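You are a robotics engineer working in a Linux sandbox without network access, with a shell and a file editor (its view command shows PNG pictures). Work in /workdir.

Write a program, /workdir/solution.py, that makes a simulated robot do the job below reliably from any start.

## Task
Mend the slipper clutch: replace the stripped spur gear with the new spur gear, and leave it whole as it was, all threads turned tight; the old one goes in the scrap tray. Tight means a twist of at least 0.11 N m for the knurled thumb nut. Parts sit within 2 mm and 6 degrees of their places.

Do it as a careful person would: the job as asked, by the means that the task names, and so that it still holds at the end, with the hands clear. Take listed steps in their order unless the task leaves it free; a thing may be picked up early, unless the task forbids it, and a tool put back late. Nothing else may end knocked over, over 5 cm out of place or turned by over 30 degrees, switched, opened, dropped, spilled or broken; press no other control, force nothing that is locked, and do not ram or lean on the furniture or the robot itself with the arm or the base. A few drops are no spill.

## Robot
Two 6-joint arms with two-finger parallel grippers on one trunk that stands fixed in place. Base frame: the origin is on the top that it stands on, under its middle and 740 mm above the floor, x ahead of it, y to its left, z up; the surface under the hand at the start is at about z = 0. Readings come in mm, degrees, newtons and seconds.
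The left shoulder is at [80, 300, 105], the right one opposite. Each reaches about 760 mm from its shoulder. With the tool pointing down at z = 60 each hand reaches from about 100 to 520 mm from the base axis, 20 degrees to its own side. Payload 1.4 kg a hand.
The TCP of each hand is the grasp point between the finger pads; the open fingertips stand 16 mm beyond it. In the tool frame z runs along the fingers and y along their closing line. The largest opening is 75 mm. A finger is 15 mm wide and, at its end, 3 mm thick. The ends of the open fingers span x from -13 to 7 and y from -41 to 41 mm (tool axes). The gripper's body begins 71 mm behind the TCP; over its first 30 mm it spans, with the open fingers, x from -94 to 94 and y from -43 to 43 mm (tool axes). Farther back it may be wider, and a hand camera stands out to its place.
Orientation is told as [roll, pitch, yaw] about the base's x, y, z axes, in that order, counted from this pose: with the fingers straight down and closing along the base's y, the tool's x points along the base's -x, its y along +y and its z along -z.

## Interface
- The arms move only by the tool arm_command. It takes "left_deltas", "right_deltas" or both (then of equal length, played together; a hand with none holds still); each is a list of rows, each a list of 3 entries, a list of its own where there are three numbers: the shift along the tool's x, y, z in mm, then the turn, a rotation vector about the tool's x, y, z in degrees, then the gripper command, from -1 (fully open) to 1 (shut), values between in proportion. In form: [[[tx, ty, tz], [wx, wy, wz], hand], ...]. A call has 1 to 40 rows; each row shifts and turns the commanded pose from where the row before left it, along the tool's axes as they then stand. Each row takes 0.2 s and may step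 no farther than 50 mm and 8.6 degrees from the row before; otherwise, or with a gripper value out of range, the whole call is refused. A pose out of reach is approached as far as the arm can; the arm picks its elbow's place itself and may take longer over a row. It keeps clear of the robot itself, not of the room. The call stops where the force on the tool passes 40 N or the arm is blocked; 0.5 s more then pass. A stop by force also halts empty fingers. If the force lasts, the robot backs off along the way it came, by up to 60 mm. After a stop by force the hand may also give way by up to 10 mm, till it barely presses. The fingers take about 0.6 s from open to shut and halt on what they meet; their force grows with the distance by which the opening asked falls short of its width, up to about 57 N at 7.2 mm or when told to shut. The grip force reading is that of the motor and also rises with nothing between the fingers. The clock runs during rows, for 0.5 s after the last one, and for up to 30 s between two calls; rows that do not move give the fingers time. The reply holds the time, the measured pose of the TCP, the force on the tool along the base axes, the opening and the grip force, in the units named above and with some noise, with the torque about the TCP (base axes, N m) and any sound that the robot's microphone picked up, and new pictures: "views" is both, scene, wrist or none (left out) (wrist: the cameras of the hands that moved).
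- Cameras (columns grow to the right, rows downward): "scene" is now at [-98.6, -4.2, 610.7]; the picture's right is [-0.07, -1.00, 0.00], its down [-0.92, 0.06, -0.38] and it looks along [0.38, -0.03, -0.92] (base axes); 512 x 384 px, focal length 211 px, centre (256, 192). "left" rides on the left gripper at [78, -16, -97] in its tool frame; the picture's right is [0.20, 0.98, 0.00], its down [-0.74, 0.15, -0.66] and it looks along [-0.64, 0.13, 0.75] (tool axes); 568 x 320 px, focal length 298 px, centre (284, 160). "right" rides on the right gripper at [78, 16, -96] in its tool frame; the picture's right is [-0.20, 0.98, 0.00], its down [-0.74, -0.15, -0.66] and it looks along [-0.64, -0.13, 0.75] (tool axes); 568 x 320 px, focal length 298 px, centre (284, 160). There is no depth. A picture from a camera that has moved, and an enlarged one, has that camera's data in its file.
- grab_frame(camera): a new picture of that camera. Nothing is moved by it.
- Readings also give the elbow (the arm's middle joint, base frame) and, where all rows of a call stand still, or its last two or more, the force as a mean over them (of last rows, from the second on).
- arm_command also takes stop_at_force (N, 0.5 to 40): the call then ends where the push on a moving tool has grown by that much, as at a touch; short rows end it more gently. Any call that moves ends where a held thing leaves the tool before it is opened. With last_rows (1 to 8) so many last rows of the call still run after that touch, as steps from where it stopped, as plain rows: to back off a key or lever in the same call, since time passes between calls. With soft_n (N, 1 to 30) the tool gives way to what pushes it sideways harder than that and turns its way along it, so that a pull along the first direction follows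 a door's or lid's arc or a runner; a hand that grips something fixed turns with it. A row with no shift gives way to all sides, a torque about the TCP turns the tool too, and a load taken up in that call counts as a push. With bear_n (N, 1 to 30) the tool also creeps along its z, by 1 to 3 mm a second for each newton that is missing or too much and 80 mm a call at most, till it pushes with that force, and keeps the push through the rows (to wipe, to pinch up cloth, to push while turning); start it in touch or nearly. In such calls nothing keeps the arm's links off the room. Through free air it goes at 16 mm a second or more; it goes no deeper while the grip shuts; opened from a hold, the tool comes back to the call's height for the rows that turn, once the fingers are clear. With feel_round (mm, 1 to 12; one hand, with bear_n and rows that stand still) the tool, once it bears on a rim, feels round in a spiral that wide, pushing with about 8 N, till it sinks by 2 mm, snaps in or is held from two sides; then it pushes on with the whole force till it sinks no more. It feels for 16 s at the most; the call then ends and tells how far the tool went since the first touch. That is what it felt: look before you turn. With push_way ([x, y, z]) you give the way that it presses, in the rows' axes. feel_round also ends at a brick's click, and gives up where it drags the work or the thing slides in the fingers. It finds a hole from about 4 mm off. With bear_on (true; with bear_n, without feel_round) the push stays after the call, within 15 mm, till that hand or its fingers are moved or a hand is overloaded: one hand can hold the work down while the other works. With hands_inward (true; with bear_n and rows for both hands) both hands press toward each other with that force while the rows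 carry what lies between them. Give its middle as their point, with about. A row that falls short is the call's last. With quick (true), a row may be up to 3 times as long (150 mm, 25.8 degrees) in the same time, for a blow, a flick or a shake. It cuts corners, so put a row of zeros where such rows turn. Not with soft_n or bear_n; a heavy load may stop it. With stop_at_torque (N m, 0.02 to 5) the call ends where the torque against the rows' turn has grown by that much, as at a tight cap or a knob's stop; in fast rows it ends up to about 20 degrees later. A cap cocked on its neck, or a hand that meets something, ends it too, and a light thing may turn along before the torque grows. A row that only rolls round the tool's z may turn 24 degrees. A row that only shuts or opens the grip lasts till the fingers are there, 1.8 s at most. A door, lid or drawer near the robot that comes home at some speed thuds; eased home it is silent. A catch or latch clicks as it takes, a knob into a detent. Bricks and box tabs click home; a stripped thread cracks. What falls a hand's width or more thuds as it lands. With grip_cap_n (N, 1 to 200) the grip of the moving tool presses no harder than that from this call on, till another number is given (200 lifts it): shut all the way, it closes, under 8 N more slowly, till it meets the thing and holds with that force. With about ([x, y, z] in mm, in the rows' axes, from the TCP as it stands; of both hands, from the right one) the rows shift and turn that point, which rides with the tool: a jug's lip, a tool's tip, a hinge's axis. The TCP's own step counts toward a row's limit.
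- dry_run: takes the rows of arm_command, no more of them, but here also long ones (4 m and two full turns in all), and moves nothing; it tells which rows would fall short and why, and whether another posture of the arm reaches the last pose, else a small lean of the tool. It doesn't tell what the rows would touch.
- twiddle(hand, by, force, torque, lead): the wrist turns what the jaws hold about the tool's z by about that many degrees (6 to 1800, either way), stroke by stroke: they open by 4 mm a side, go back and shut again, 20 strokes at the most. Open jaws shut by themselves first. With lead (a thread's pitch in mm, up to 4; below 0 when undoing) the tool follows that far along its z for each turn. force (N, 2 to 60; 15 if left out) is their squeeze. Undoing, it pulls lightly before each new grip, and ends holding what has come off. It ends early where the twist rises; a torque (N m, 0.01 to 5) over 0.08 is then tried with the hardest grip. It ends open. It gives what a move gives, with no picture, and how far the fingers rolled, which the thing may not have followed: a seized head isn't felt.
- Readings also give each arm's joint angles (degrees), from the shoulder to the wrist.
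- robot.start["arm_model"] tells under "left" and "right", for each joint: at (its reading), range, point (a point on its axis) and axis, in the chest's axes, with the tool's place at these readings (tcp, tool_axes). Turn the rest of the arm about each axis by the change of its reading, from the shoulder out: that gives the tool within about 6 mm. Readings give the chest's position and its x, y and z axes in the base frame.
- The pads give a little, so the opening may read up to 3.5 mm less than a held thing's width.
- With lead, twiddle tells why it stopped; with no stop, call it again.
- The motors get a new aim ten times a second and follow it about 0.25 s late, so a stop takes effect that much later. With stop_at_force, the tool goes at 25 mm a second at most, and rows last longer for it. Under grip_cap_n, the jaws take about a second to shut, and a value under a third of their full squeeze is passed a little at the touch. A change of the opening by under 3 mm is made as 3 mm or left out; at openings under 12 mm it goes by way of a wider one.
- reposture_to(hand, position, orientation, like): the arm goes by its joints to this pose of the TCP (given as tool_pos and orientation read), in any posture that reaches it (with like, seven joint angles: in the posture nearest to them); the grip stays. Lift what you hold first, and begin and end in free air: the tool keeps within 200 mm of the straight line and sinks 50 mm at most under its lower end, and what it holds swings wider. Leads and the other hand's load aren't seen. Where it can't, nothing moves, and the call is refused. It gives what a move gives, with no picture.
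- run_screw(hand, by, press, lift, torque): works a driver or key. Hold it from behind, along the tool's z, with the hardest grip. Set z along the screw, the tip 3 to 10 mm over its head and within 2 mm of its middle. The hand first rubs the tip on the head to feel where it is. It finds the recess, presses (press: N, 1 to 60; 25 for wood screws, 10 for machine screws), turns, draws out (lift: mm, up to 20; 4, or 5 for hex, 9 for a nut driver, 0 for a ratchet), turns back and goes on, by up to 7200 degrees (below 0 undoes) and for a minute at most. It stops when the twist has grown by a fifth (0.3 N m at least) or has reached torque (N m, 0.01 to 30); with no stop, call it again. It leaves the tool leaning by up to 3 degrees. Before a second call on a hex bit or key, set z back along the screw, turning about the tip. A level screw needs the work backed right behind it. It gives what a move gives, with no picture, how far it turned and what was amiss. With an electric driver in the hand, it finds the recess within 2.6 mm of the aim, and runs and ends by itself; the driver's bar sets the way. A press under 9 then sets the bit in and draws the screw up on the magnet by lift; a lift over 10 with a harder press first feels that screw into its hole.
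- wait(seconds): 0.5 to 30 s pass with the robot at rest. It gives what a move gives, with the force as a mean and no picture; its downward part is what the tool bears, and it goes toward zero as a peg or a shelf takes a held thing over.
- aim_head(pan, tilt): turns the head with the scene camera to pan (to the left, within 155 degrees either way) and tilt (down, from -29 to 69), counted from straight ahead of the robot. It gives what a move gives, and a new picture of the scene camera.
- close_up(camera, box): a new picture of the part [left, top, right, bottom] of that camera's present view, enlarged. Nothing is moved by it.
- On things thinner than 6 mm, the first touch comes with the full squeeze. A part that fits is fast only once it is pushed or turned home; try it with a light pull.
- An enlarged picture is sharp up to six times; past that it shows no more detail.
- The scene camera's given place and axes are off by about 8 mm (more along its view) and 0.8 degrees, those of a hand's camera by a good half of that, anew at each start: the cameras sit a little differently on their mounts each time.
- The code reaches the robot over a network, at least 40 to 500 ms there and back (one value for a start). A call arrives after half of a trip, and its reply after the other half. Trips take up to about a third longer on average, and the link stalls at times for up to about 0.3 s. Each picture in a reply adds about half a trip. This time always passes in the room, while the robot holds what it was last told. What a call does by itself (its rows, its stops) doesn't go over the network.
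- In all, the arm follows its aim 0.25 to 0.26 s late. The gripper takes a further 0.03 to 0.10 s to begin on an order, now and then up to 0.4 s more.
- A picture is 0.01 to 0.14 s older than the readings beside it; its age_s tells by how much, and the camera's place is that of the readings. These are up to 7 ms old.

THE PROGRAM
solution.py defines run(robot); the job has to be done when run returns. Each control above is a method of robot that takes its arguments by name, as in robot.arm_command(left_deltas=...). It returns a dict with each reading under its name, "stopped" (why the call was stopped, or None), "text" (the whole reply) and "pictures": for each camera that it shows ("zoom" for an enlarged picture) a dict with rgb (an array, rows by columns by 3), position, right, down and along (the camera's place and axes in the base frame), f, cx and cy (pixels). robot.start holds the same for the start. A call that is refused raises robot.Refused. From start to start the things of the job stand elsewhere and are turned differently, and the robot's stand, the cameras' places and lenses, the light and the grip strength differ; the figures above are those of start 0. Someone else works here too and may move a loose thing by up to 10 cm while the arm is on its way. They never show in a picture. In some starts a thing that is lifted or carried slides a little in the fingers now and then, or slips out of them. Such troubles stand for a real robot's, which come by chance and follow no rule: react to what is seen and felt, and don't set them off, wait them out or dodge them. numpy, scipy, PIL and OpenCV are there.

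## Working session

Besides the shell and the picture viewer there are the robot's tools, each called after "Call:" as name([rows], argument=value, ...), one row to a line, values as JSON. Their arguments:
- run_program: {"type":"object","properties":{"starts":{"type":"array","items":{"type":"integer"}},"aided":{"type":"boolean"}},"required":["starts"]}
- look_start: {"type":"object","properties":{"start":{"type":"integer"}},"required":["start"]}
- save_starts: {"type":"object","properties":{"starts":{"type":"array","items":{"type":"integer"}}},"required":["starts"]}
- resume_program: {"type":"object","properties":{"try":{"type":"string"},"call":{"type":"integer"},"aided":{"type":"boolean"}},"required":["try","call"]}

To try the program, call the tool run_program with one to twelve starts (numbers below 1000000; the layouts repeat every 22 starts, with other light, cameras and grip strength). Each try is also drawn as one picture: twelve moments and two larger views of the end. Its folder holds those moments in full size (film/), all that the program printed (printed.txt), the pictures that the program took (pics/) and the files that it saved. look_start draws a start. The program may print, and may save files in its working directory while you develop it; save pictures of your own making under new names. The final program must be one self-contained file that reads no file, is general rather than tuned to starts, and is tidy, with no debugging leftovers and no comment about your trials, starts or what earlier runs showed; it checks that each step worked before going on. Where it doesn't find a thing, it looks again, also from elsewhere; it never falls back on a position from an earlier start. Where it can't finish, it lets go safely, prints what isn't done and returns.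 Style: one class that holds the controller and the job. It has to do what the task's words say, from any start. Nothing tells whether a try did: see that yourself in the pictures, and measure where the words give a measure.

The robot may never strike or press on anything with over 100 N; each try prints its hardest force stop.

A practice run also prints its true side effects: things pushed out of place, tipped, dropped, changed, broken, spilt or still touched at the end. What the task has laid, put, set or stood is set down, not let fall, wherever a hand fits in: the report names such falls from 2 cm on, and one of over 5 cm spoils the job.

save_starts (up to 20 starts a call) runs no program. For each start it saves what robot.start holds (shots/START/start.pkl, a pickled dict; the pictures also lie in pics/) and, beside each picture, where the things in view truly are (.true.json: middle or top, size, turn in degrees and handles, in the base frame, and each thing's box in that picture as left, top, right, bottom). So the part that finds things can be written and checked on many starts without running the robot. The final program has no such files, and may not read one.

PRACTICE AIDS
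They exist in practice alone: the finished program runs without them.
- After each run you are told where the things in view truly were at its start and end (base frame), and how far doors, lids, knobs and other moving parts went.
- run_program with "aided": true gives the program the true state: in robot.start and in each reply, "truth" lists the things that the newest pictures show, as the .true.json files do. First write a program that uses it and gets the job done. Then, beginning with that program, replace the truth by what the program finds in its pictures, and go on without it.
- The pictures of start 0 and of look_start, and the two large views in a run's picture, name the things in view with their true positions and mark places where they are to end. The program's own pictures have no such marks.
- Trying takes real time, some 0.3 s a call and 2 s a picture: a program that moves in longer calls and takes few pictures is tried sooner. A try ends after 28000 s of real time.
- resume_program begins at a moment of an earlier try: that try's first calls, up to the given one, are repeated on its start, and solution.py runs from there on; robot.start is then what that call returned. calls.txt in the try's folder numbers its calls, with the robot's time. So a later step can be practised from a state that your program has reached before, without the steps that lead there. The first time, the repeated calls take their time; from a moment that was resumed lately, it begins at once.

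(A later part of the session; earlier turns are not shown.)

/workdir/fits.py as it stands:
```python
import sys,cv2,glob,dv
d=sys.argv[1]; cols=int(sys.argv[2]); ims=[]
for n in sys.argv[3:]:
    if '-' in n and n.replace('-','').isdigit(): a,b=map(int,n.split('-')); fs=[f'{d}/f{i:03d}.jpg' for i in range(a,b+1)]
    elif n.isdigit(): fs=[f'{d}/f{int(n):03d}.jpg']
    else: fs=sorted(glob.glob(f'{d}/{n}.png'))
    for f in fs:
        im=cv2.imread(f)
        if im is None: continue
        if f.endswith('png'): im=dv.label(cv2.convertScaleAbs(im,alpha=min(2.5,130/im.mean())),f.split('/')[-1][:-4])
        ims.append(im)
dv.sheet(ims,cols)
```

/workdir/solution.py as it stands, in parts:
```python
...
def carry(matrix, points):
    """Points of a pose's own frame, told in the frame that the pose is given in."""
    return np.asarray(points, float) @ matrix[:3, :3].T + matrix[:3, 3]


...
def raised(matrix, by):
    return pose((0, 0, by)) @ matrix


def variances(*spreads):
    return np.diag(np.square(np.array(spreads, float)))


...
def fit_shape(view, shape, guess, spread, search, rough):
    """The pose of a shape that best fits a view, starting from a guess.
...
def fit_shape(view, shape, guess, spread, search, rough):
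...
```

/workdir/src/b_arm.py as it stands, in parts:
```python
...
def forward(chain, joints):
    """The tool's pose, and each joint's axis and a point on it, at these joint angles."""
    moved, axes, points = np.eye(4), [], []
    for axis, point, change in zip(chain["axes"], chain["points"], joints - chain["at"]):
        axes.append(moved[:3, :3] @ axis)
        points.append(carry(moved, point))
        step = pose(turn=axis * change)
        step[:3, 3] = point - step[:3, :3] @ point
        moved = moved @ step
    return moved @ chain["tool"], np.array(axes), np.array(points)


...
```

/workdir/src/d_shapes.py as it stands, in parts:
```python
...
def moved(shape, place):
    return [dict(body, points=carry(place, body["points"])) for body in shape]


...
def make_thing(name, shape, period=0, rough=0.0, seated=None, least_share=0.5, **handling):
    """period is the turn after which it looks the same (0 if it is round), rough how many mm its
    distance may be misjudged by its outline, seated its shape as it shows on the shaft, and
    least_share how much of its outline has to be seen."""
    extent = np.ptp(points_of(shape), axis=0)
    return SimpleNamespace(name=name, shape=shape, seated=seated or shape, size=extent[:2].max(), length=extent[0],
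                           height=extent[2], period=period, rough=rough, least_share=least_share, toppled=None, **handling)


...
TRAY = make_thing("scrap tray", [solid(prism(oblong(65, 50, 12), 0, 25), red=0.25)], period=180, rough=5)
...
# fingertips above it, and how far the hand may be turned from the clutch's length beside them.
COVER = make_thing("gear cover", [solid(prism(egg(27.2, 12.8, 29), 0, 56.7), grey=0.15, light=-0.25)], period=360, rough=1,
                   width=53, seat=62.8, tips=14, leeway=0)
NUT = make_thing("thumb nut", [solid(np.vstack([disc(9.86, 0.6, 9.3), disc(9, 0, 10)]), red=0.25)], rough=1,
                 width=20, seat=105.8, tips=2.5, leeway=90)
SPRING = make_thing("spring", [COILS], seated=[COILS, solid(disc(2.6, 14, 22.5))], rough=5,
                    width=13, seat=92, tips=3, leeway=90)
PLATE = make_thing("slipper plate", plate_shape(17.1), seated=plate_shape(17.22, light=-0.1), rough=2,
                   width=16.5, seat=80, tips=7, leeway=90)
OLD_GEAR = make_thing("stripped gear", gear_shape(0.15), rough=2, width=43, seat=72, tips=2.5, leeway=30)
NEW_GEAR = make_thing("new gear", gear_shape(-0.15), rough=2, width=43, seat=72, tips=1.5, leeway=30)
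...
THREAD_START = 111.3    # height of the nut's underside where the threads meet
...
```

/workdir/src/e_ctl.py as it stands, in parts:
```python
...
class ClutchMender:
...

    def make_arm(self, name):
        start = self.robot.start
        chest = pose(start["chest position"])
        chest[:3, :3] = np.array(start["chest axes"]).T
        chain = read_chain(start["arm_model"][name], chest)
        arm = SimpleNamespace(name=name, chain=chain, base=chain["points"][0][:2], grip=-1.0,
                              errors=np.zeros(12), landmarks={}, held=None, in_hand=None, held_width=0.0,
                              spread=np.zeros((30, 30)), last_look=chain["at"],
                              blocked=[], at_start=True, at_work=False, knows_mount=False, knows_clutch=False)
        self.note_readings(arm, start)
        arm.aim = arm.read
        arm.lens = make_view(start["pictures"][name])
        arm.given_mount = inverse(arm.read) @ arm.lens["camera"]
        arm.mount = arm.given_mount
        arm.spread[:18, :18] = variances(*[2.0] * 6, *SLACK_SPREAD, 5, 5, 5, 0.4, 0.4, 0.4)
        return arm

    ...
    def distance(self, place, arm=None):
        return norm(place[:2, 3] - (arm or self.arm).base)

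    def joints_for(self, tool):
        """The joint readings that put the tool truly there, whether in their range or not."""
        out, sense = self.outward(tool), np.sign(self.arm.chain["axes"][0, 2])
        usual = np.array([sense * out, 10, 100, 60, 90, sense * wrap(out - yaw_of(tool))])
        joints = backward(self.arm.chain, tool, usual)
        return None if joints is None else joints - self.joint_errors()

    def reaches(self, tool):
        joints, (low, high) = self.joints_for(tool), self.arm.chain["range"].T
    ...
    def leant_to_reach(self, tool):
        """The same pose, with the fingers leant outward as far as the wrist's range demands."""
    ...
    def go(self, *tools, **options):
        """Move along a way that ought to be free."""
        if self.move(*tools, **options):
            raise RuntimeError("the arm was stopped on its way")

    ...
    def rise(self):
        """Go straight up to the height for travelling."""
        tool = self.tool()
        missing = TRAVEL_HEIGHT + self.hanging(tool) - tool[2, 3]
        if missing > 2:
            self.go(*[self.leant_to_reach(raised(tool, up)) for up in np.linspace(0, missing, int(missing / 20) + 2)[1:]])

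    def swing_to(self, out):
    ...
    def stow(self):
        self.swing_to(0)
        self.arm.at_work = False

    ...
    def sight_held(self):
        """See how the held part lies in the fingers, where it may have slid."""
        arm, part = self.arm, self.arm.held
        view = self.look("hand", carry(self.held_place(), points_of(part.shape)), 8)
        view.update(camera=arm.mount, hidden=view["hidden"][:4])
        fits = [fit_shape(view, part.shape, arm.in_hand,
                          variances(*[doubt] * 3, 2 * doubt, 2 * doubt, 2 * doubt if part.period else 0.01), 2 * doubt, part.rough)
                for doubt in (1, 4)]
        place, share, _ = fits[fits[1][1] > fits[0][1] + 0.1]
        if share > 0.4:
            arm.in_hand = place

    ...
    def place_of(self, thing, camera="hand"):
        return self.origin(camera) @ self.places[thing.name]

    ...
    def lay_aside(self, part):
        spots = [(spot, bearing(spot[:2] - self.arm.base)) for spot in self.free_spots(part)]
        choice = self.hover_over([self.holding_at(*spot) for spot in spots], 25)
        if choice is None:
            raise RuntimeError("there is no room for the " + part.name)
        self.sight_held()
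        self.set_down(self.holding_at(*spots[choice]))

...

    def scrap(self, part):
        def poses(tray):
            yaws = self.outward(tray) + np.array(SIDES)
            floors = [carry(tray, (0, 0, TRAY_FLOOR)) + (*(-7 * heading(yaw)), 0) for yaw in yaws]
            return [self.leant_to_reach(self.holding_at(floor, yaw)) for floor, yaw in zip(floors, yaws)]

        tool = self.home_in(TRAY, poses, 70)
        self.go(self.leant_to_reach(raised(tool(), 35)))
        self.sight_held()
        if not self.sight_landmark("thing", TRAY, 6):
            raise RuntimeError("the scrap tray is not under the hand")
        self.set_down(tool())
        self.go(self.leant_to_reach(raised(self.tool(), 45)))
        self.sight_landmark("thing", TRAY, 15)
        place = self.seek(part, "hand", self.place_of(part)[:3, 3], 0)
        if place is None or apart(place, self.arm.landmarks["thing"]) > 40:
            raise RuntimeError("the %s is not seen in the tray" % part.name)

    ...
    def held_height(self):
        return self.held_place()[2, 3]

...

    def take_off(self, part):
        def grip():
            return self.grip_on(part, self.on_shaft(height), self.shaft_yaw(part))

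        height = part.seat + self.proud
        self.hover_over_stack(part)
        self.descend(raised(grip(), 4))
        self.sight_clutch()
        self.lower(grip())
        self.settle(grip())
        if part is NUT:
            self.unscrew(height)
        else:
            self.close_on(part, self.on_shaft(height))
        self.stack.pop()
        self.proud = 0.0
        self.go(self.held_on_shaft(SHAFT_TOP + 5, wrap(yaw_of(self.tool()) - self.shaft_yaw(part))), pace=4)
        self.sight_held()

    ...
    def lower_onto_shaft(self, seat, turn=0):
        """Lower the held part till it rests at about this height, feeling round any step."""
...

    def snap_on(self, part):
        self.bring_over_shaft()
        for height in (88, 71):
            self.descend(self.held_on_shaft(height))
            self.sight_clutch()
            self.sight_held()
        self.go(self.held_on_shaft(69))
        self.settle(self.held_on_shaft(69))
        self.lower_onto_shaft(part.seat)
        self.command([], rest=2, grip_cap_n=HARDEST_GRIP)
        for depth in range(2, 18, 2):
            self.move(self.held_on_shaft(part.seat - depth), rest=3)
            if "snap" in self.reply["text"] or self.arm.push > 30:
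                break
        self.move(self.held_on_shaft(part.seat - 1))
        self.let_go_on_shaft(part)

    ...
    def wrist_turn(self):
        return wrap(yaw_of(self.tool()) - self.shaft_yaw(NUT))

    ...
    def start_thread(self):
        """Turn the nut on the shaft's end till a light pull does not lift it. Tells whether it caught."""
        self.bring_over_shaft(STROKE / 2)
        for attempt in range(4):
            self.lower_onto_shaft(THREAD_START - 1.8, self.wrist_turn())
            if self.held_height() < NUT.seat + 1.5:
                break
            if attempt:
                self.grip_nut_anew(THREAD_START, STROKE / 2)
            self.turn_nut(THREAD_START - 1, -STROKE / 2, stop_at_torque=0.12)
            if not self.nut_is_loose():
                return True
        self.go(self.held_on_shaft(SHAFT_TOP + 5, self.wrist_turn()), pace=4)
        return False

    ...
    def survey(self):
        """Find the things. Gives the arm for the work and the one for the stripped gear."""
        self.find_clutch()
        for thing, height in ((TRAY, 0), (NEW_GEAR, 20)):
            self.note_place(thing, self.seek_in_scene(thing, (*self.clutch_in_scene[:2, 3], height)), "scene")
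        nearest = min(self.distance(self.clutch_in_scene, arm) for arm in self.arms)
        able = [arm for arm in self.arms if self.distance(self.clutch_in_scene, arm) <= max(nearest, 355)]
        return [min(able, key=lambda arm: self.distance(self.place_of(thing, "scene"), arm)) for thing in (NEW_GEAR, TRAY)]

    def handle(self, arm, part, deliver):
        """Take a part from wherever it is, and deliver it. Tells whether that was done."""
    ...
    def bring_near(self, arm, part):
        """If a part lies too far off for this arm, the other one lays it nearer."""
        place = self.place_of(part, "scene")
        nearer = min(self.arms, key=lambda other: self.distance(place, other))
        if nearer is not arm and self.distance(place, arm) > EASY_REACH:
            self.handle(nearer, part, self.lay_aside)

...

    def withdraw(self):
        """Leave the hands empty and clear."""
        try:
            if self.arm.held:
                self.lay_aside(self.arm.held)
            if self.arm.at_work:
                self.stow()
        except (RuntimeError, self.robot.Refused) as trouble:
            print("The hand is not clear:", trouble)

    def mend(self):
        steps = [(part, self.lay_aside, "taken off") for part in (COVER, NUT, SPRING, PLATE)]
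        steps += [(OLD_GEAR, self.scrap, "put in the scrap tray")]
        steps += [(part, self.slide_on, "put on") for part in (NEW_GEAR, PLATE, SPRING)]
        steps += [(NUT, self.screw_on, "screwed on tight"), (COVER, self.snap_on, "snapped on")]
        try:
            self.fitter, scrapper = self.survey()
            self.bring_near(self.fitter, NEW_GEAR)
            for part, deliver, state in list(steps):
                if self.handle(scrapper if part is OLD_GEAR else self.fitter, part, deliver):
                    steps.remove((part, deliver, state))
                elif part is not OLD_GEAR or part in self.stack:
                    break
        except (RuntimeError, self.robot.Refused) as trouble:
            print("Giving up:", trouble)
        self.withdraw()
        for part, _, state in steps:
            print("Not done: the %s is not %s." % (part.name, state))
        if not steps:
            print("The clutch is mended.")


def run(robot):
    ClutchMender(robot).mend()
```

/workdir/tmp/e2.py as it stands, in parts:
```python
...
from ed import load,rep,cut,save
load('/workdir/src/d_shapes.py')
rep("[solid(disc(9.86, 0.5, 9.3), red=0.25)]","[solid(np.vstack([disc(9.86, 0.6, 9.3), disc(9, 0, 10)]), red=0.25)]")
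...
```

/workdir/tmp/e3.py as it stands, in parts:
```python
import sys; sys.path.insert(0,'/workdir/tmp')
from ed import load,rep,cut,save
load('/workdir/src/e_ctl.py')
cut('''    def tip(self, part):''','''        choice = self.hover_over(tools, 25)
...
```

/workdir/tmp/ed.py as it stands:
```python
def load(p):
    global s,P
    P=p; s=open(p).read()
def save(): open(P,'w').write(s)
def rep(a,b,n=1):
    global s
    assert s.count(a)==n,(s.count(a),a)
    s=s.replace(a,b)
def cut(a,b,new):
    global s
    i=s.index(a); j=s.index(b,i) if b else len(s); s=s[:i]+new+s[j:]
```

```bash
cd /workdir && cat > tmp/e4.py <<'EOF'
import sys; sys.path.insert(0,'/workdir/tmp')
from ed import load,rep,cut,save
load('/workdir/src/b_arm.py')
rep('''    moved, axes, points = np.eye(4), [], []''','''    motion, axes, points = np.eye(4), [], []''')
rep('''        axes.append(moved[:3, :3] @ axis)
        points.append(carry(moved, point))''','''        axes.append(motion[:3, :3] @ axis)
        points.append(carry(motion, point))''')
rep('''        moved = moved @ step
    return moved @ chain["tool"]''','''        motion = motion @ step
    return motion @ chain["tool"]''')
rep('''    return None

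''','''    return None
''')
save()
load('/workdir/src/d_shapes.py')
rep('''    return SimpleNamespace(name=name, shape=shape, seated=seated or shape, size=extent[:2].max(), length=extent[0],
                           height=extent[2], period=period, rough=rough, least_share=least_share, toppled=None, **handling)
''','''    return SimpleNamespace(name=name, shape=shape, seated=seated or shape, toppled=None,
                           size=extent[:2].max(), length=extent[0], height=extent[2],
                           period=period, rough=rough, least_share=least_share, **handling)
''')
rep('''light=-0.25)], period=360, rough=1,
                   width=53''','''light=-0.25)],
                   period=360, rough=1, width=53''')
save()
load('/workdir/src/e_ctl.py')
rep('''            self.go(*[self.leant_to_reach(raised(tool, up)) for up in np.linspace(0, missing, int(missing / 20) + 2)[1:]])
''','''            heights = np.linspace(0, missing, int(missing / 20) + 2)[1:]
            self.go(*[self.leant_to_reach(raised(tool, up)) for up in heights])
''')
cut('''        fits = [fit_shape(view, part.shape, arm.in_hand,''','''        place, share, _ = fits[fits[1][1]''','''        spread = variances(1, 1, 1, 2, 2, 2 if part.period else 0.01)
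        fits = [fit_shape(view, part.shape, arm.in_hand, doubt ** 2 * spread, 2 * doubt, part.rough)
                for doubt in (1, 4)]
''')
rep('''        return [min(able, key=lambda arm: self.distance(self.place_of(thing, "scene"), arm)) for thing in (NEW_GEAR, TRAY)]
''','''        places = [self.place_of(thing, "scene") for thing in (NEW_GEAR, TRAY)]
        return [min(able, key=lambda arm: self.distance(place, arm)) for place in places]
''')
rep('''            self.lower_onto_shaft(THREAD_START - 1.8, self.wrist_turn())
            if self.held_height()''','''            self.lower_onto_shaft(THREAD_START - 1.8, self.wrist_turn())
            self.sight_held()
            if self.held_height()''')
rep('''    def make_arm(self, name):
''','''    def make_arm(self, name):
        """All that is known of an arm: its kinematics, its camera, its errors and what it holds."""
''')
rep('''    def scrap(self, part):
''','''    def scrap(self, part):
        """Set the held part down in the middle of the tray, and see that it lies there."""
''')
rep('''    def take_off(self, part):
''','''    def take_off(self, part):
        """Lift the stack's top part off the shaft."""
''')
rep('''    def snap_on(self, part):
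''','''    def snap_on(self, part):
        """Lower the cover over the gears and press it home."""
''')
cut('''    def withdraw(self):''','''def run(robot)''','''    def withdraw(self):
        """Leave the hands empty and clear."""
        for _ in range(3):
            try:
                if self.arm.held:
                    self.lay_aside(self.arm.held)
                if self.arm.at_work:
                    self.stow()
                return
            except (RuntimeError, self.robot.Refused) as trouble:
                print("The hand is not yet clear:", trouble)

    def mend(self):
        """Do the steps in their order. Only the scrapping may fail without halting the rest."""
        steps = [(part, self.lay_aside, "taken off") for part in (COVER, NUT, SPRING, PLATE)]
        steps += [(OLD_GEAR, self.scrap, "put in the scrap tray")]
        steps += [(part, self.slide_on, "put on") for part in (NEW_GEAR, PLATE, SPRING)]
        steps += [(NUT, self.screw_on, "screwed on tight"), (COVER, self.snap_on, "snapped on")]
        try:
            self.fitter, scrapper = self.survey()
            self.bring_near(self.fitter, NEW_GEAR)
            for part, deliver, state in list(steps):
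                if self.handle(scrapper if part is OLD_GEAR else self.fitter, part, deliver):
                    steps.remove((part, deliver, state))
                elif part is not OLD_GEAR or part in self.stack:
                    break
        except (RuntimeError, ValueError, self.robot.Refused) as trouble:
            print("Giving up:", trouble)
        self.withdraw()
        for part, _, state in steps:
            print("Not done: the %s is not %s." % (part.name, state))
        if not steps:
            print("The clutch is mended.")


''')
save()
EOF
python3 tmp/e4.py && cat src/*.py > solution.py && python3 -m py_compile solution.py && awk 'length > 120' solution.py; grep -n -B3 -A3 '^# -----------' solution.py | grep -A6 -B4 Fitting | head -30; cp solution.py old/final_042.py
```

```text
180-    return None
181-
182-
183:# ---------------------------------------------------------------------------------------------
184-# Fitting shapes to pictures
185:# ---------------------------------------------------------------------------------------------
186-
187-EDGE_VARIANCE = 1.5     # square pixels
188-
--
390-    return guess @ pose(change[:3], change[3:]), share, np.linalg.solve(np.eye(6) + information @ seeming, information)
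```

Call:
run_program(starts=[1100,1102,1103,1106,1107,1109,1110,1114,1115,1121,1104,1116])

```text
start 1100: the program ran to its end; ended at 1100 s after 499 calls; force stops 0; side effects: none; picture: runs/042_start1100/film.png
truly, at the start (base frame, mm): new spur gear middle [407.0, 239.0, 24.0], turned -129.0 degrees; gear cover middle [182.0, -2.0, 92.0], turned -135.0 degrees; scrap tray top [7.0, -148.0, 4.0], turned -135.0 degrees; peg block middle [374.0, 199.0, 13.0], turned -129.0 degrees; leaflet middle [465.0, -81.0, 133.0], turned -146.0 degrees; scrap tray middle [7.0, -148.0, 13.0], turned -135.0 degrees; duct tape middle [99.0, -587.0, 24.0], turned -135.0 degrees
truly, at the end (base frame, mm): new spur gear middle [187.0, 4.0, 76.0], turned 135.0 degrees; gear cover middle [182.0, -2.0, 92.0], turned -135.0 degrees; stripped spur gear middle [12.0, -152.0, 8.0], turned -43.0 degrees; scrap tray top [7.0, -148.0, 4.0], turned -135.0 degrees; peg block middle [374.0, 200.0, 13.0], turned -129.0 degrees; scrap tray middle [7.0, -148.0, 13.0], turned -135.0 degrees; duct tape middle [99.0, -587.0, 24.0], turned -135.0 degrees; leaflet middle [465.0, -81.0, 133.0], turned -146.0 degrees
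The clutch is mended.

start 1102: the program ran to its end; ended at 1030 s after 468 calls; force stops 0; side effects: none; picture: runs/042_start1102/film.png
truly, at the start (base frame, mm): new spur gear middle [182.0, 7.0, 24.0], turned -82.0 degrees; gear cover middle [320.0, -207.0, 92.0], turned -45.0 degrees; scrap tray top [467.0, -382.0, 4.0], turned -45.0 degrees; scrap tray middle [467.0, -382.0, 13.0], turned -45.0 degrees; leaflet middle [534.0, -76.0, 133.0], turned -37.0 degrees; peg block middle [189.0, -45.0, 13.0], turned -82.0 degrees
truly, at the end (base frame, mm): gear cover middle [320.0, -207.0, 92.0], turned -44.0 degrees; stripped spur gear middle [462.0, -375.0, 8.0], turned -91.0 degrees; scrap tray top [467.0, -382.0, 4.0], turned -45.0 degrees; peg block middle [189.0, -45.0, 13.0], turned -82.0 degrees; leaflet middle [534.0, -76.0, 133.0], turned -37.0 degrees; scrap tray middle [467.0, -382.0, 13.0], turned -45.0 degrees
The clutch is mended.

start 1103: the program ran to its end; ended at 1124 s after 476 calls; force stops 0; side effects: none; picture: runs/042_start1103/film.png
truly, at the start (base frame, mm): new spur gear middle [107.0, 29.0, 24.0], turned -35.0 degrees; gear cover middle [355.0, -171.0, 92.0], turned -45.0 degrees; scrap tray top [502.0, -346.0, 4.0], turned -45.0 degrees; scrap tray middle [502.0, -346.0, 13.0], turned -45.0 degrees; leaflet middle [505.0, -9.0, 133.0], turned -54.0 degrees; peg block middle [149.0, -1.0, 13.0], turned -35.0 degrees; notebook middle [14.0, 615.0, 7.0], turned -53.0 degrees
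truly, at the end (base frame, mm): gear cover middle [355.0, -171.0, 92.0], turned -45.0 degrees; stripped spur gear middle [502.0, -339.0, 8.0], turned -110.0 degrees; scrap tray top [502.0, -346.0, 4.0], turned -45.0 degrees; scrap tray middle [502.0, -346.0, 13.0], turned -45.0 degrees; peg block middle [149.0, -1.0, 13.0], turned -35.0 degrees; leaflet middle [505.0, -9.0, 133.0], turned -54.0 degrees; notebook middle [14.0, 615.0, 7.0], turned -53.0 degrees
The clutch is mended.

start 1106: the program ran to its end; ended at 859 s after 456 calls; force stops 0; side effects: none; picture: runs/042_start1106/film.png
truly, at the start (base frame, mm): new spur gear middle [123.0, 60.0, 24.0], turned -38.0 degrees; gear cover middle [284.0, -171.0, 92.0], turned -45.0 degrees; scrap tray top [431.0, -346.0, 4.0], turned -45.0 degrees; scrap tray middle [431.0, -346.0, 13.0], turned -45.0 degrees; leaflet middle [472.0, 39.0, 133.0], turned -29.0 degrees; peg block middle [164.0, 28.0, 13.0], turned -38.0 degrees
truly, at the end (base frame, mm): gear cover middle [285.0, -171.0, 92.0], turned -44.0 degrees; stripped spur gear middle [424.0, -346.0, 8.0], turned -38.0 degrees; scrap tray top [431.0, -346.0, 4.0], turned -45.0 degrees; leaflet middle [472.0, 39.0, 133.0], turned -29.0 degrees; scrap tray middle [431.0, -346.0, 13.0], turned -45.0 degrees; peg block middle [164.0, 28.0, 13.0], turned -38.0 degrees
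The clutch is mended.

start 1107: the program ran to its end; ended at 427 s after 268 calls; force stops 0; side effects: none; picture: runs/042_start1107/film.png
truly, at the start (base frame, mm): new spur gear middle [173.0, 27.0, 24.0], turned -73.0 degrees; gear cover middle [355.0, -171.0, 92.0], turned -45.0 degrees; scrap tray top [502.0, -346.0, 4.0], turned -45.0 degrees; scrap tray middle [502.0, -346.0, 13.0], turned -45.0 degrees; leaflet middle [507.0, -7.0, 133.0], turned -40.0 degrees; peg block middle [188.0, -23.0, 13.0], turned -73.0 degrees
truly, at the end (base frame, mm): new spur gear middle [173.0, 27.0, 24.0], turned -73.0 degrees; slipper plate middle [350.0, -166.0, 86.0], turned -45.0 degrees; slipper spring middle [350.0, -166.0, 99.0], turned -45.0 degrees; knurled thumb nut middle [350.0, -166.0, 111.0], turned -45.0 degrees; gear cover middle [154.0, -395.0, 23.0], turned -54.0 degrees; stripped spur gear middle [350.0, -166.0, 76.0], turned -45.0 degrees; scrap tray top [502.0, -346.0, 4.0], turned -45.0 degrees; peg block middle [188.0, -23.0, 13.0], turned -73.0 degrees; scrap tray middle [502.0, -346.0, 13.0], turned -45.0 degrees; notebook middle [14.0, 615.0, 7.0], turned -53.0 degrees; leaflet middle [507.0, -7.0, 133.0], turned -40.0 degrees
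Trying again: the gear cover slipped out of the fingers
Trying again: the gear cover is not to be found
Trying again: the gear cover is not to be found
Trying again: the gear cover is not to be found
Giving up: the gear cover is not to be found
Not done: the gear cover is not taken off.
Not done: the thumb nut is not taken off.
Not done: the spring is not taken off.
Not done: the slipper plate is not taken off.
Not done: the stripped gear is not put in the scrap tray.
Not done: the new gear is not put on.
Not done: the slipper plate is not put on.
Not done: the spring is not put on.
Not done: the thumb nut is not screwed on tight.
Not done: the gear cover is not snapped on.

start 1109: the program ran to its end; ended at 882 s after 476 calls; force stops 0; side effects: none; picture: runs/042_start1109/film.png
truly, at the start (base frame, mm): new spur gear middle [127.0, -76.0, 24.0], turned -79.0 degrees; gear cover middle [355.0, -171.0, 92.0], turned -45.0 degrees; scrap tray top [502.0, -346.0, 4.0], turned -45.0 degrees; scrap tray middle [502.0, -346.0, 13.0], turned -45.0 degrees; peg block middle [138.0, -127.0, 13.0], turned -79.0 degrees; leaflet middle [561.0, 26.0, 133.0], turned -53.0 degrees
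truly, at the end (base frame, mm): gear cover middle [355.0, -171.0, 92.0], turned -44.0 degrees; stripped spur gear middle [503.0, -339.0, 8.0], turned -129.0 degrees; scrap tray top [502.0, -346.0, 4.0], turned -45.0 degrees; peg block middle [138.0, -127.0, 13.0], turned -79.0 degrees; scrap tray middle [502.0, -346.0, 13.0], turned -45.0 degrees; leaflet middle [561.0, 26.0, 133.0], turned -53.0 degrees; notebook middle [14.0, 615.0, 7.0], turned -53.0 degrees
The clutch is mended.

start 1110: the program ran to its end; ended at 935 s after 455 calls; force stops 0; side effects: none; picture: runs/042_start1110/film.png
truly, at the start (base frame, mm): new spur gear middle [145.0, -181.0, 24.0], turned -63.0 degrees; gear cover middle [355.0, -171.0, 92.0], turned -45.0 degrees; scrap tray top [502.0, -346.0, 4.0], turned -45.0 degrees; scrap tray middle [502.0, -346.0, 13.0], turned -45.0 degrees; peg block middle [168.0, -227.0, 13.0], turned -63.0 degrees; leaflet middle [497.0, -14.0, 133.0], turned -63.0 degrees
truly, at the end (base frame, mm): gear cover middle [355.0, -171.0, 92.0], turned -45.0 degrees; stripped spur gear middle [500.0, -342.0, 8.0], turned -85.0 degrees; scrap tray top [502.0, -346.0, 4.0], turned -45.0 degrees; peg block middle [168.0, -227.0, 13.0], turned -63.0 degrees; scrap tray middle [502.0, -346.0, 13.0], turned -45.0 degrees; leaflet middle [497.0, -14.0, 133.0], turned -63.0 degrees; notebook middle [14.0, 615.0, 7.0], turned -53.0 degrees
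The clutch is mended.

start 1114: the program ran to its end; ended at 1195 s after 705 calls; force stops 0; side effects: none; picture: runs/042_start1114/film.png
truly, at the start (base frame, mm): new spur gear middle [177.0, 37.0, 24.0], turned -38.0 degrees; gear cover middle [355.0, -171.0, 92.0], turned -45.0 degrees; scrap tray top [502.0, -346.0, 4.0], turned -45.0 degrees; scrap tray middle [502.0, -346.0, 13.0], turned -45.0 degrees; peg block middle [218.0, 5.0, 13.0], turned -38.0 degrees; leaflet middle [590.0, -23.0, 133.0], turned -26.0 degrees
truly, at the end (base frame, mm): gear cover middle [355.0, -171.0, 92.0], turned -45.0 degrees; stripped spur gear middle [501.0, -338.0, 8.0], turned -110.0 degrees; scrap tray top [502.0, -346.0, 4.0], turned -45.0 degrees; scrap tray middle [502.0, -346.0, 13.0], turned -45.0 degrees; peg block middle [218.0, 5.0, 13.0], turned -38.0 degrees; notebook middle [14.0, 615.0, 7.0], turned -53.0 degrees
Trying again: the spring slipped out of the fingers
The clutch is mended.

start 1115: the program ran to its end; ended at 871 s after 466 calls; force stops 0; side effects: none; picture: runs/042_start1115/film.png
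truly, at the start (base frame, mm): new spur gear middle [177.0, 50.0, 24.0], turned -23.0 degrees; gear cover middle [355.0, -171.0, 92.0], turned -45.0 degrees; scrap tray top [502.0, -346.0, 4.0], turned -45.0 degrees; scrap tray middle [502.0, -346.0, 13.0], turned -45.0 degrees; peg block middle [224.0, 30.0, 13.0], turned -23.0 degrees; leaflet middle [534.0, 62.0, 133.0], turned -52.0 degrees
truly, at the end (base frame, mm): gear cover middle [355.0, -171.0, 92.0], turned -45.0 degrees; stripped spur gear middle [500.0, -339.0, 8.0], turned -112.0 degrees; scrap tray top [502.0, -346.0, 4.0], turned -45.0 degrees; peg block middle [224.0, 30.0, 13.0], turned -23.0 degrees; leaflet middle [534.0, 62.0, 133.0], turned -52.0 degrees; scrap tray middle [502.0, -346.0, 13.0], turned -45.0 degrees
The clutch is mended.

start 1121: the program ran to its end; ended at 1084 s after 500 calls; force stops 0; side effects: none; picture: runs/042_start1121/film.png
truly, at the start (base frame, mm): new spur gear middle [154.0, 241.0, 24.0], turned -98.0 degrees; gear cover middle [182.0, -2.0, 92.0], turned -135.0 degrees; scrap tray top [7.0, -148.0, 4.0], turned -135.0 degrees; leaflet middle [435.0, -72.0, 133.0], turned -147.0 degrees; peg block middle [147.0, 189.0, 13.0], turned -98.0 degrees; scrap tray middle [7.0, -148.0, 13.0], turned -135.0 degrees; duct tape middle [99.0, -587.0, 24.0], turned -135.0 degrees
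truly, at the end (base frame, mm): gear cover middle [182.0, -2.0, 92.0], turned -135.0 degrees; stripped spur gear middle [18.0, -152.0, 8.0], turned -43.0 degrees; scrap tray top [7.0, -148.0, 4.0], turned -135.0 degrees; peg block middle [147.0, 189.0, 13.0], turned -98.0 degrees; scrap tray middle [7.0, -148.0, 13.0], turned -135.0 degrees; leaflet middle [435.0, -72.0, 133.0], turned -147.0 degrees; duct tape middle [99.0, -587.0, 24.0], turned -135.0 degrees
The clutch is mended.

start 1104: the program ran to its end; ended at 914 s after 493 calls; force stops 0; side effects: none; picture: runs/042_start1104/film.png
truly, at the start (base frame, mm): new spur gear middle [143.0, 166.0, 24.0], turned -83.0 degrees; gear cover middle [284.0, -101.0, 92.0], turned -45.0 degrees; scrap tray top [431.0, -276.0, 4.0], turned -45.0 degrees; scrap tray middle [431.0, -276.0, 13.0], turned -45.0 degrees; leaflet middle [551.0, -6.0, 133.0], turned -38.0 degrees; peg block middle [150.0, 114.0, 13.0], turned -83.0 degrees
truly, at the end (base frame, mm): gear cover middle [285.0, -101.0, 92.0], turned -44.0 degrees; stripped spur gear middle [423.0, -277.0, 8.0], turned -25.0 degrees; scrap tray top [431.0, -276.0, 4.0], turned -45.0 degrees; peg block middle [150.0, 114.0, 13.0], turned -83.0 degrees; scrap tray middle [431.0, -276.0, 13.0], turned -45.0 degrees
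The clutch is mended.

start 1116: the program ran to its end; ended at 1055 s after 539 calls; force stops 0; side effects: none; picture: runs/042_start1116/film.png
truly, at the start (base frame, mm): new spur gear middle [413.0, 194.0, 24.0], turned -119.0 degrees; gear cover middle [182.0, -2.0, 92.0], turned -135.0 degrees; scrap tray top [7.0, -148.0, 4.0], turned -135.0 degrees; peg block middle [387.0, 148.0, 13.0], turned -119.0 degrees; leaflet middle [443.0, -119.0, 133.0], turned -123.0 degrees; scrap tray middle [7.0, -148.0, 13.0], turned -135.0 degrees; duct tape middle [99.0, -587.0, 24.0], turned -135.0 degrees
truly, at the end (base frame, mm): new spur gear middle [188.0, 4.0, 76.0], turned 152.0 degrees; gear cover middle [182.0, -2.0, 92.0], turned -135.0 degrees; stripped spur gear middle [14.0, -151.0, 8.0], turned -45.0 degrees; scrap tray top [7.0, -148.0, 4.0], turned -135.0 degrees; peg block middle [387.0, 148.0, 13.0], turned -119.0 degrees; scrap tray middle [7.0, -148.0, 13.0], turned -135.0 degrees; leaflet middle [443.0, -119.0, 133.0], turned -123.0 degrees; duct tape middle [99.0, -587.0, 24.0], turned -135.0 degrees
The clutch is mended.
```

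```bash
cd /workdir; ls runs/042_start1107/pics | head -40; sed -n 38,62p runs/042_start1107/calls.txt | cut -c1-150
```

```text
000_left.json
000_left.png
000_right.json
000_right.png
000_scene.json
000_scene.png
001_scene.json
001_scene.png
002_zoom.json
002_zoom.png
003_zoom.json
003_zoom.png
005_scene.json
005_scene.png
006_zoom.json
006_zoom.png
007_zoom.json
007_zoom.png
008_zoom.json
008_zoom.png
009_zoom.json
009_zoom.png
011_zoom.json
011_zoom.png
012_scene.json
012_scene.png
013_zoom.json
013_zoom.png
014_zoom.json
014_zoom.png
015_zoom.json
015_zoom.png
016_zoom.json
016_zoom.png
017_zoom.json
017_zoom.png
023_zoom.json
023_zoom.png
027_zoom.json
027_zoom.png
38 67.5 s arm_command
39 68.3 s arm_command
40 68.4 s close_up
41 69.7 s arm_command
42 70.5 s arm_command
43 71.3 s arm_command
44 73.5 s arm_command
45 77.1 s arm_command
46 77.2 s close_up
47 78.4 s aim_head
48 79.6 s dry_run
49 81.5 s arm_command
50 83.1 s arm_command
51 84.7 s arm_command
52 84.9 s dry_run
53 88.4 s arm_command
54 88.5 s close_up
55 90.7 s close_up
56 91.0 s close_up
57 91.3 s close_up
58 91.6 s close_up
59 92.0 s dry_run
60 95.0 s arm_command
61 95.1 s close_up
62 98.0 s close_up
```

View /workdir/runs/042_start1107/film.png

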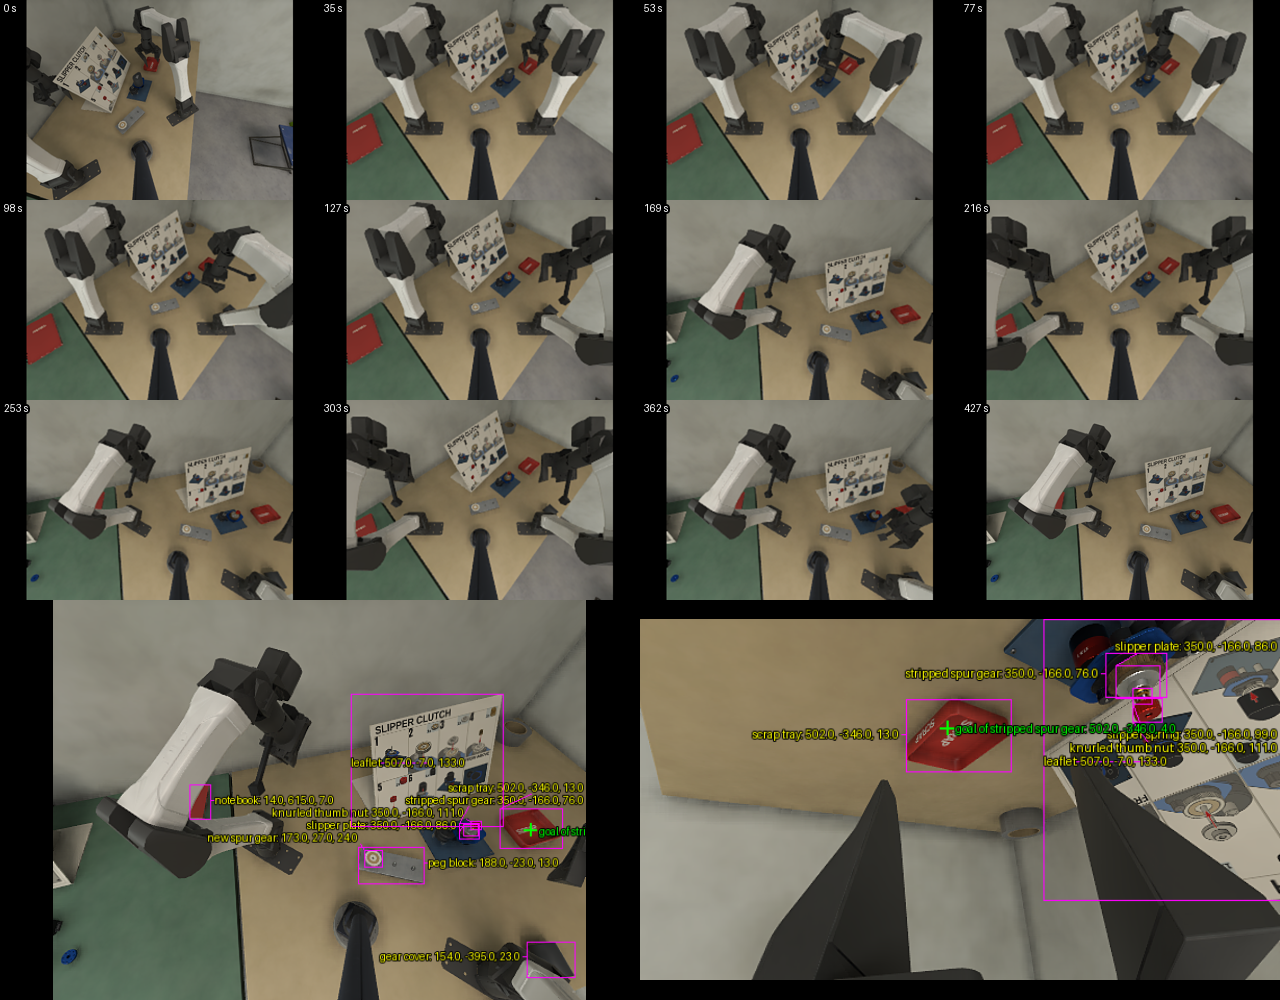

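```bash
cd /workdir && python3 fits.py runs/042_start1107 4 '05[0-9]_zoom' '06[0-9]_zoom' '07[0-6]_zoom' && python3 -c "
import cv2; i=cv2.imread('/workdir/tmp/a.png'); cv2.imwrite('/workdir/tmp/a.png',cv2.resize(i,None,fx=.7,fy=.7,interpolation=cv2.INTER_AREA))"
```

```text
Traceback (most recent call last):
  File "/workdir/fits.py", line 12, in <module>
    dv.sheet(ims,cols)
    ~~~~~~~~^^^^^^^^^^
  File "/workdir/dv.py", line 14, in sheet
    H=max(i.shape[0] for i in ims);W=max(i.shape[1] for i in ims); ims=[np.pad(i,((0,H-i.shape[0]),(0,W-i.shape[1]),(0,0))) for i in ims]
ValueError: max() iterable argument is empty
```

View /workdir/tmp/a.png

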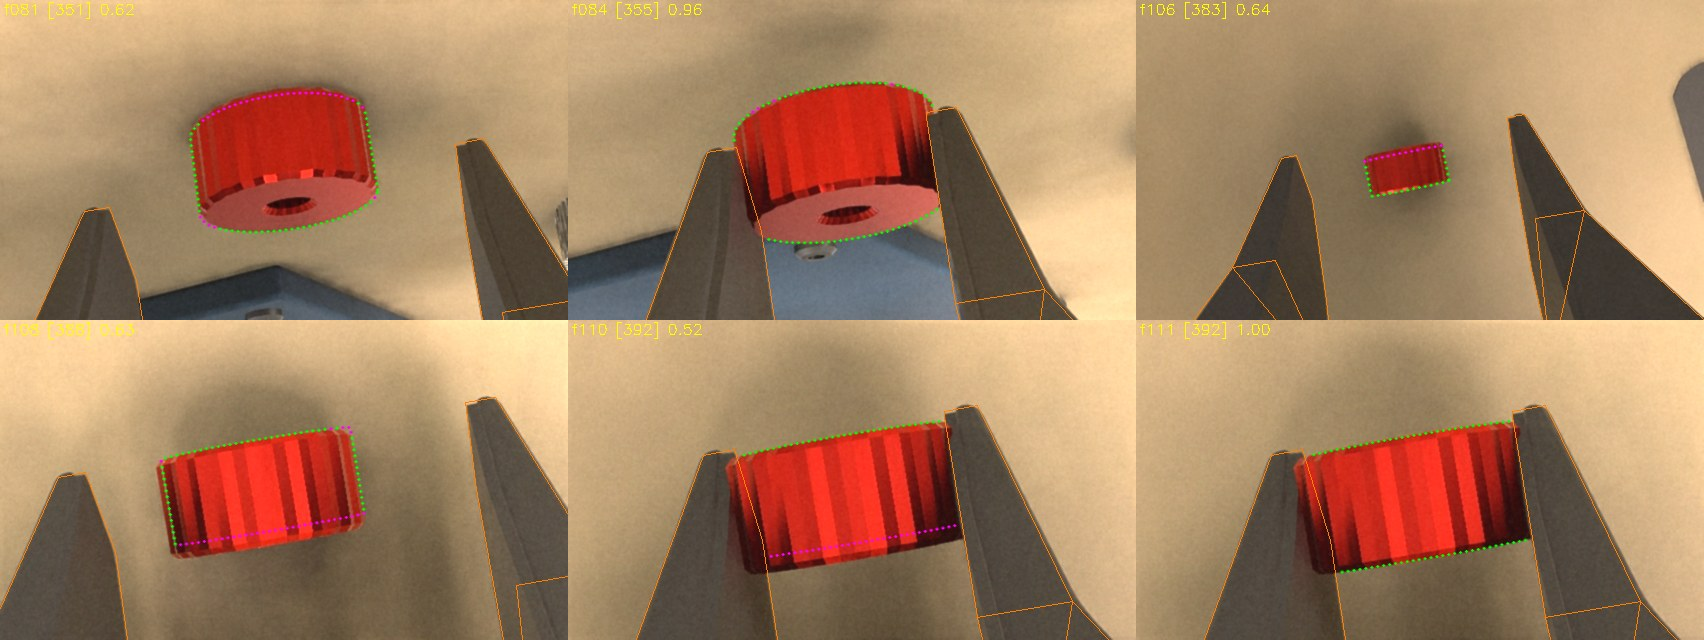

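```bash
cd /workdir && python3 fits.py runs/042_start1107/pics 4 '05[0-9]_zoom' '06[0-9]_zoom' '07[0-6]_zoom' && python3 -c "
import cv2; i=cv2.imread('/workdir/tmp/a.png'); cv2.imwrite('/workdir/tmp/a.png',cv2.resize(i,None,fx=.7,fy=.7,interpolation=cv2.INTER_AREA))"
```

```text
(no output)
```

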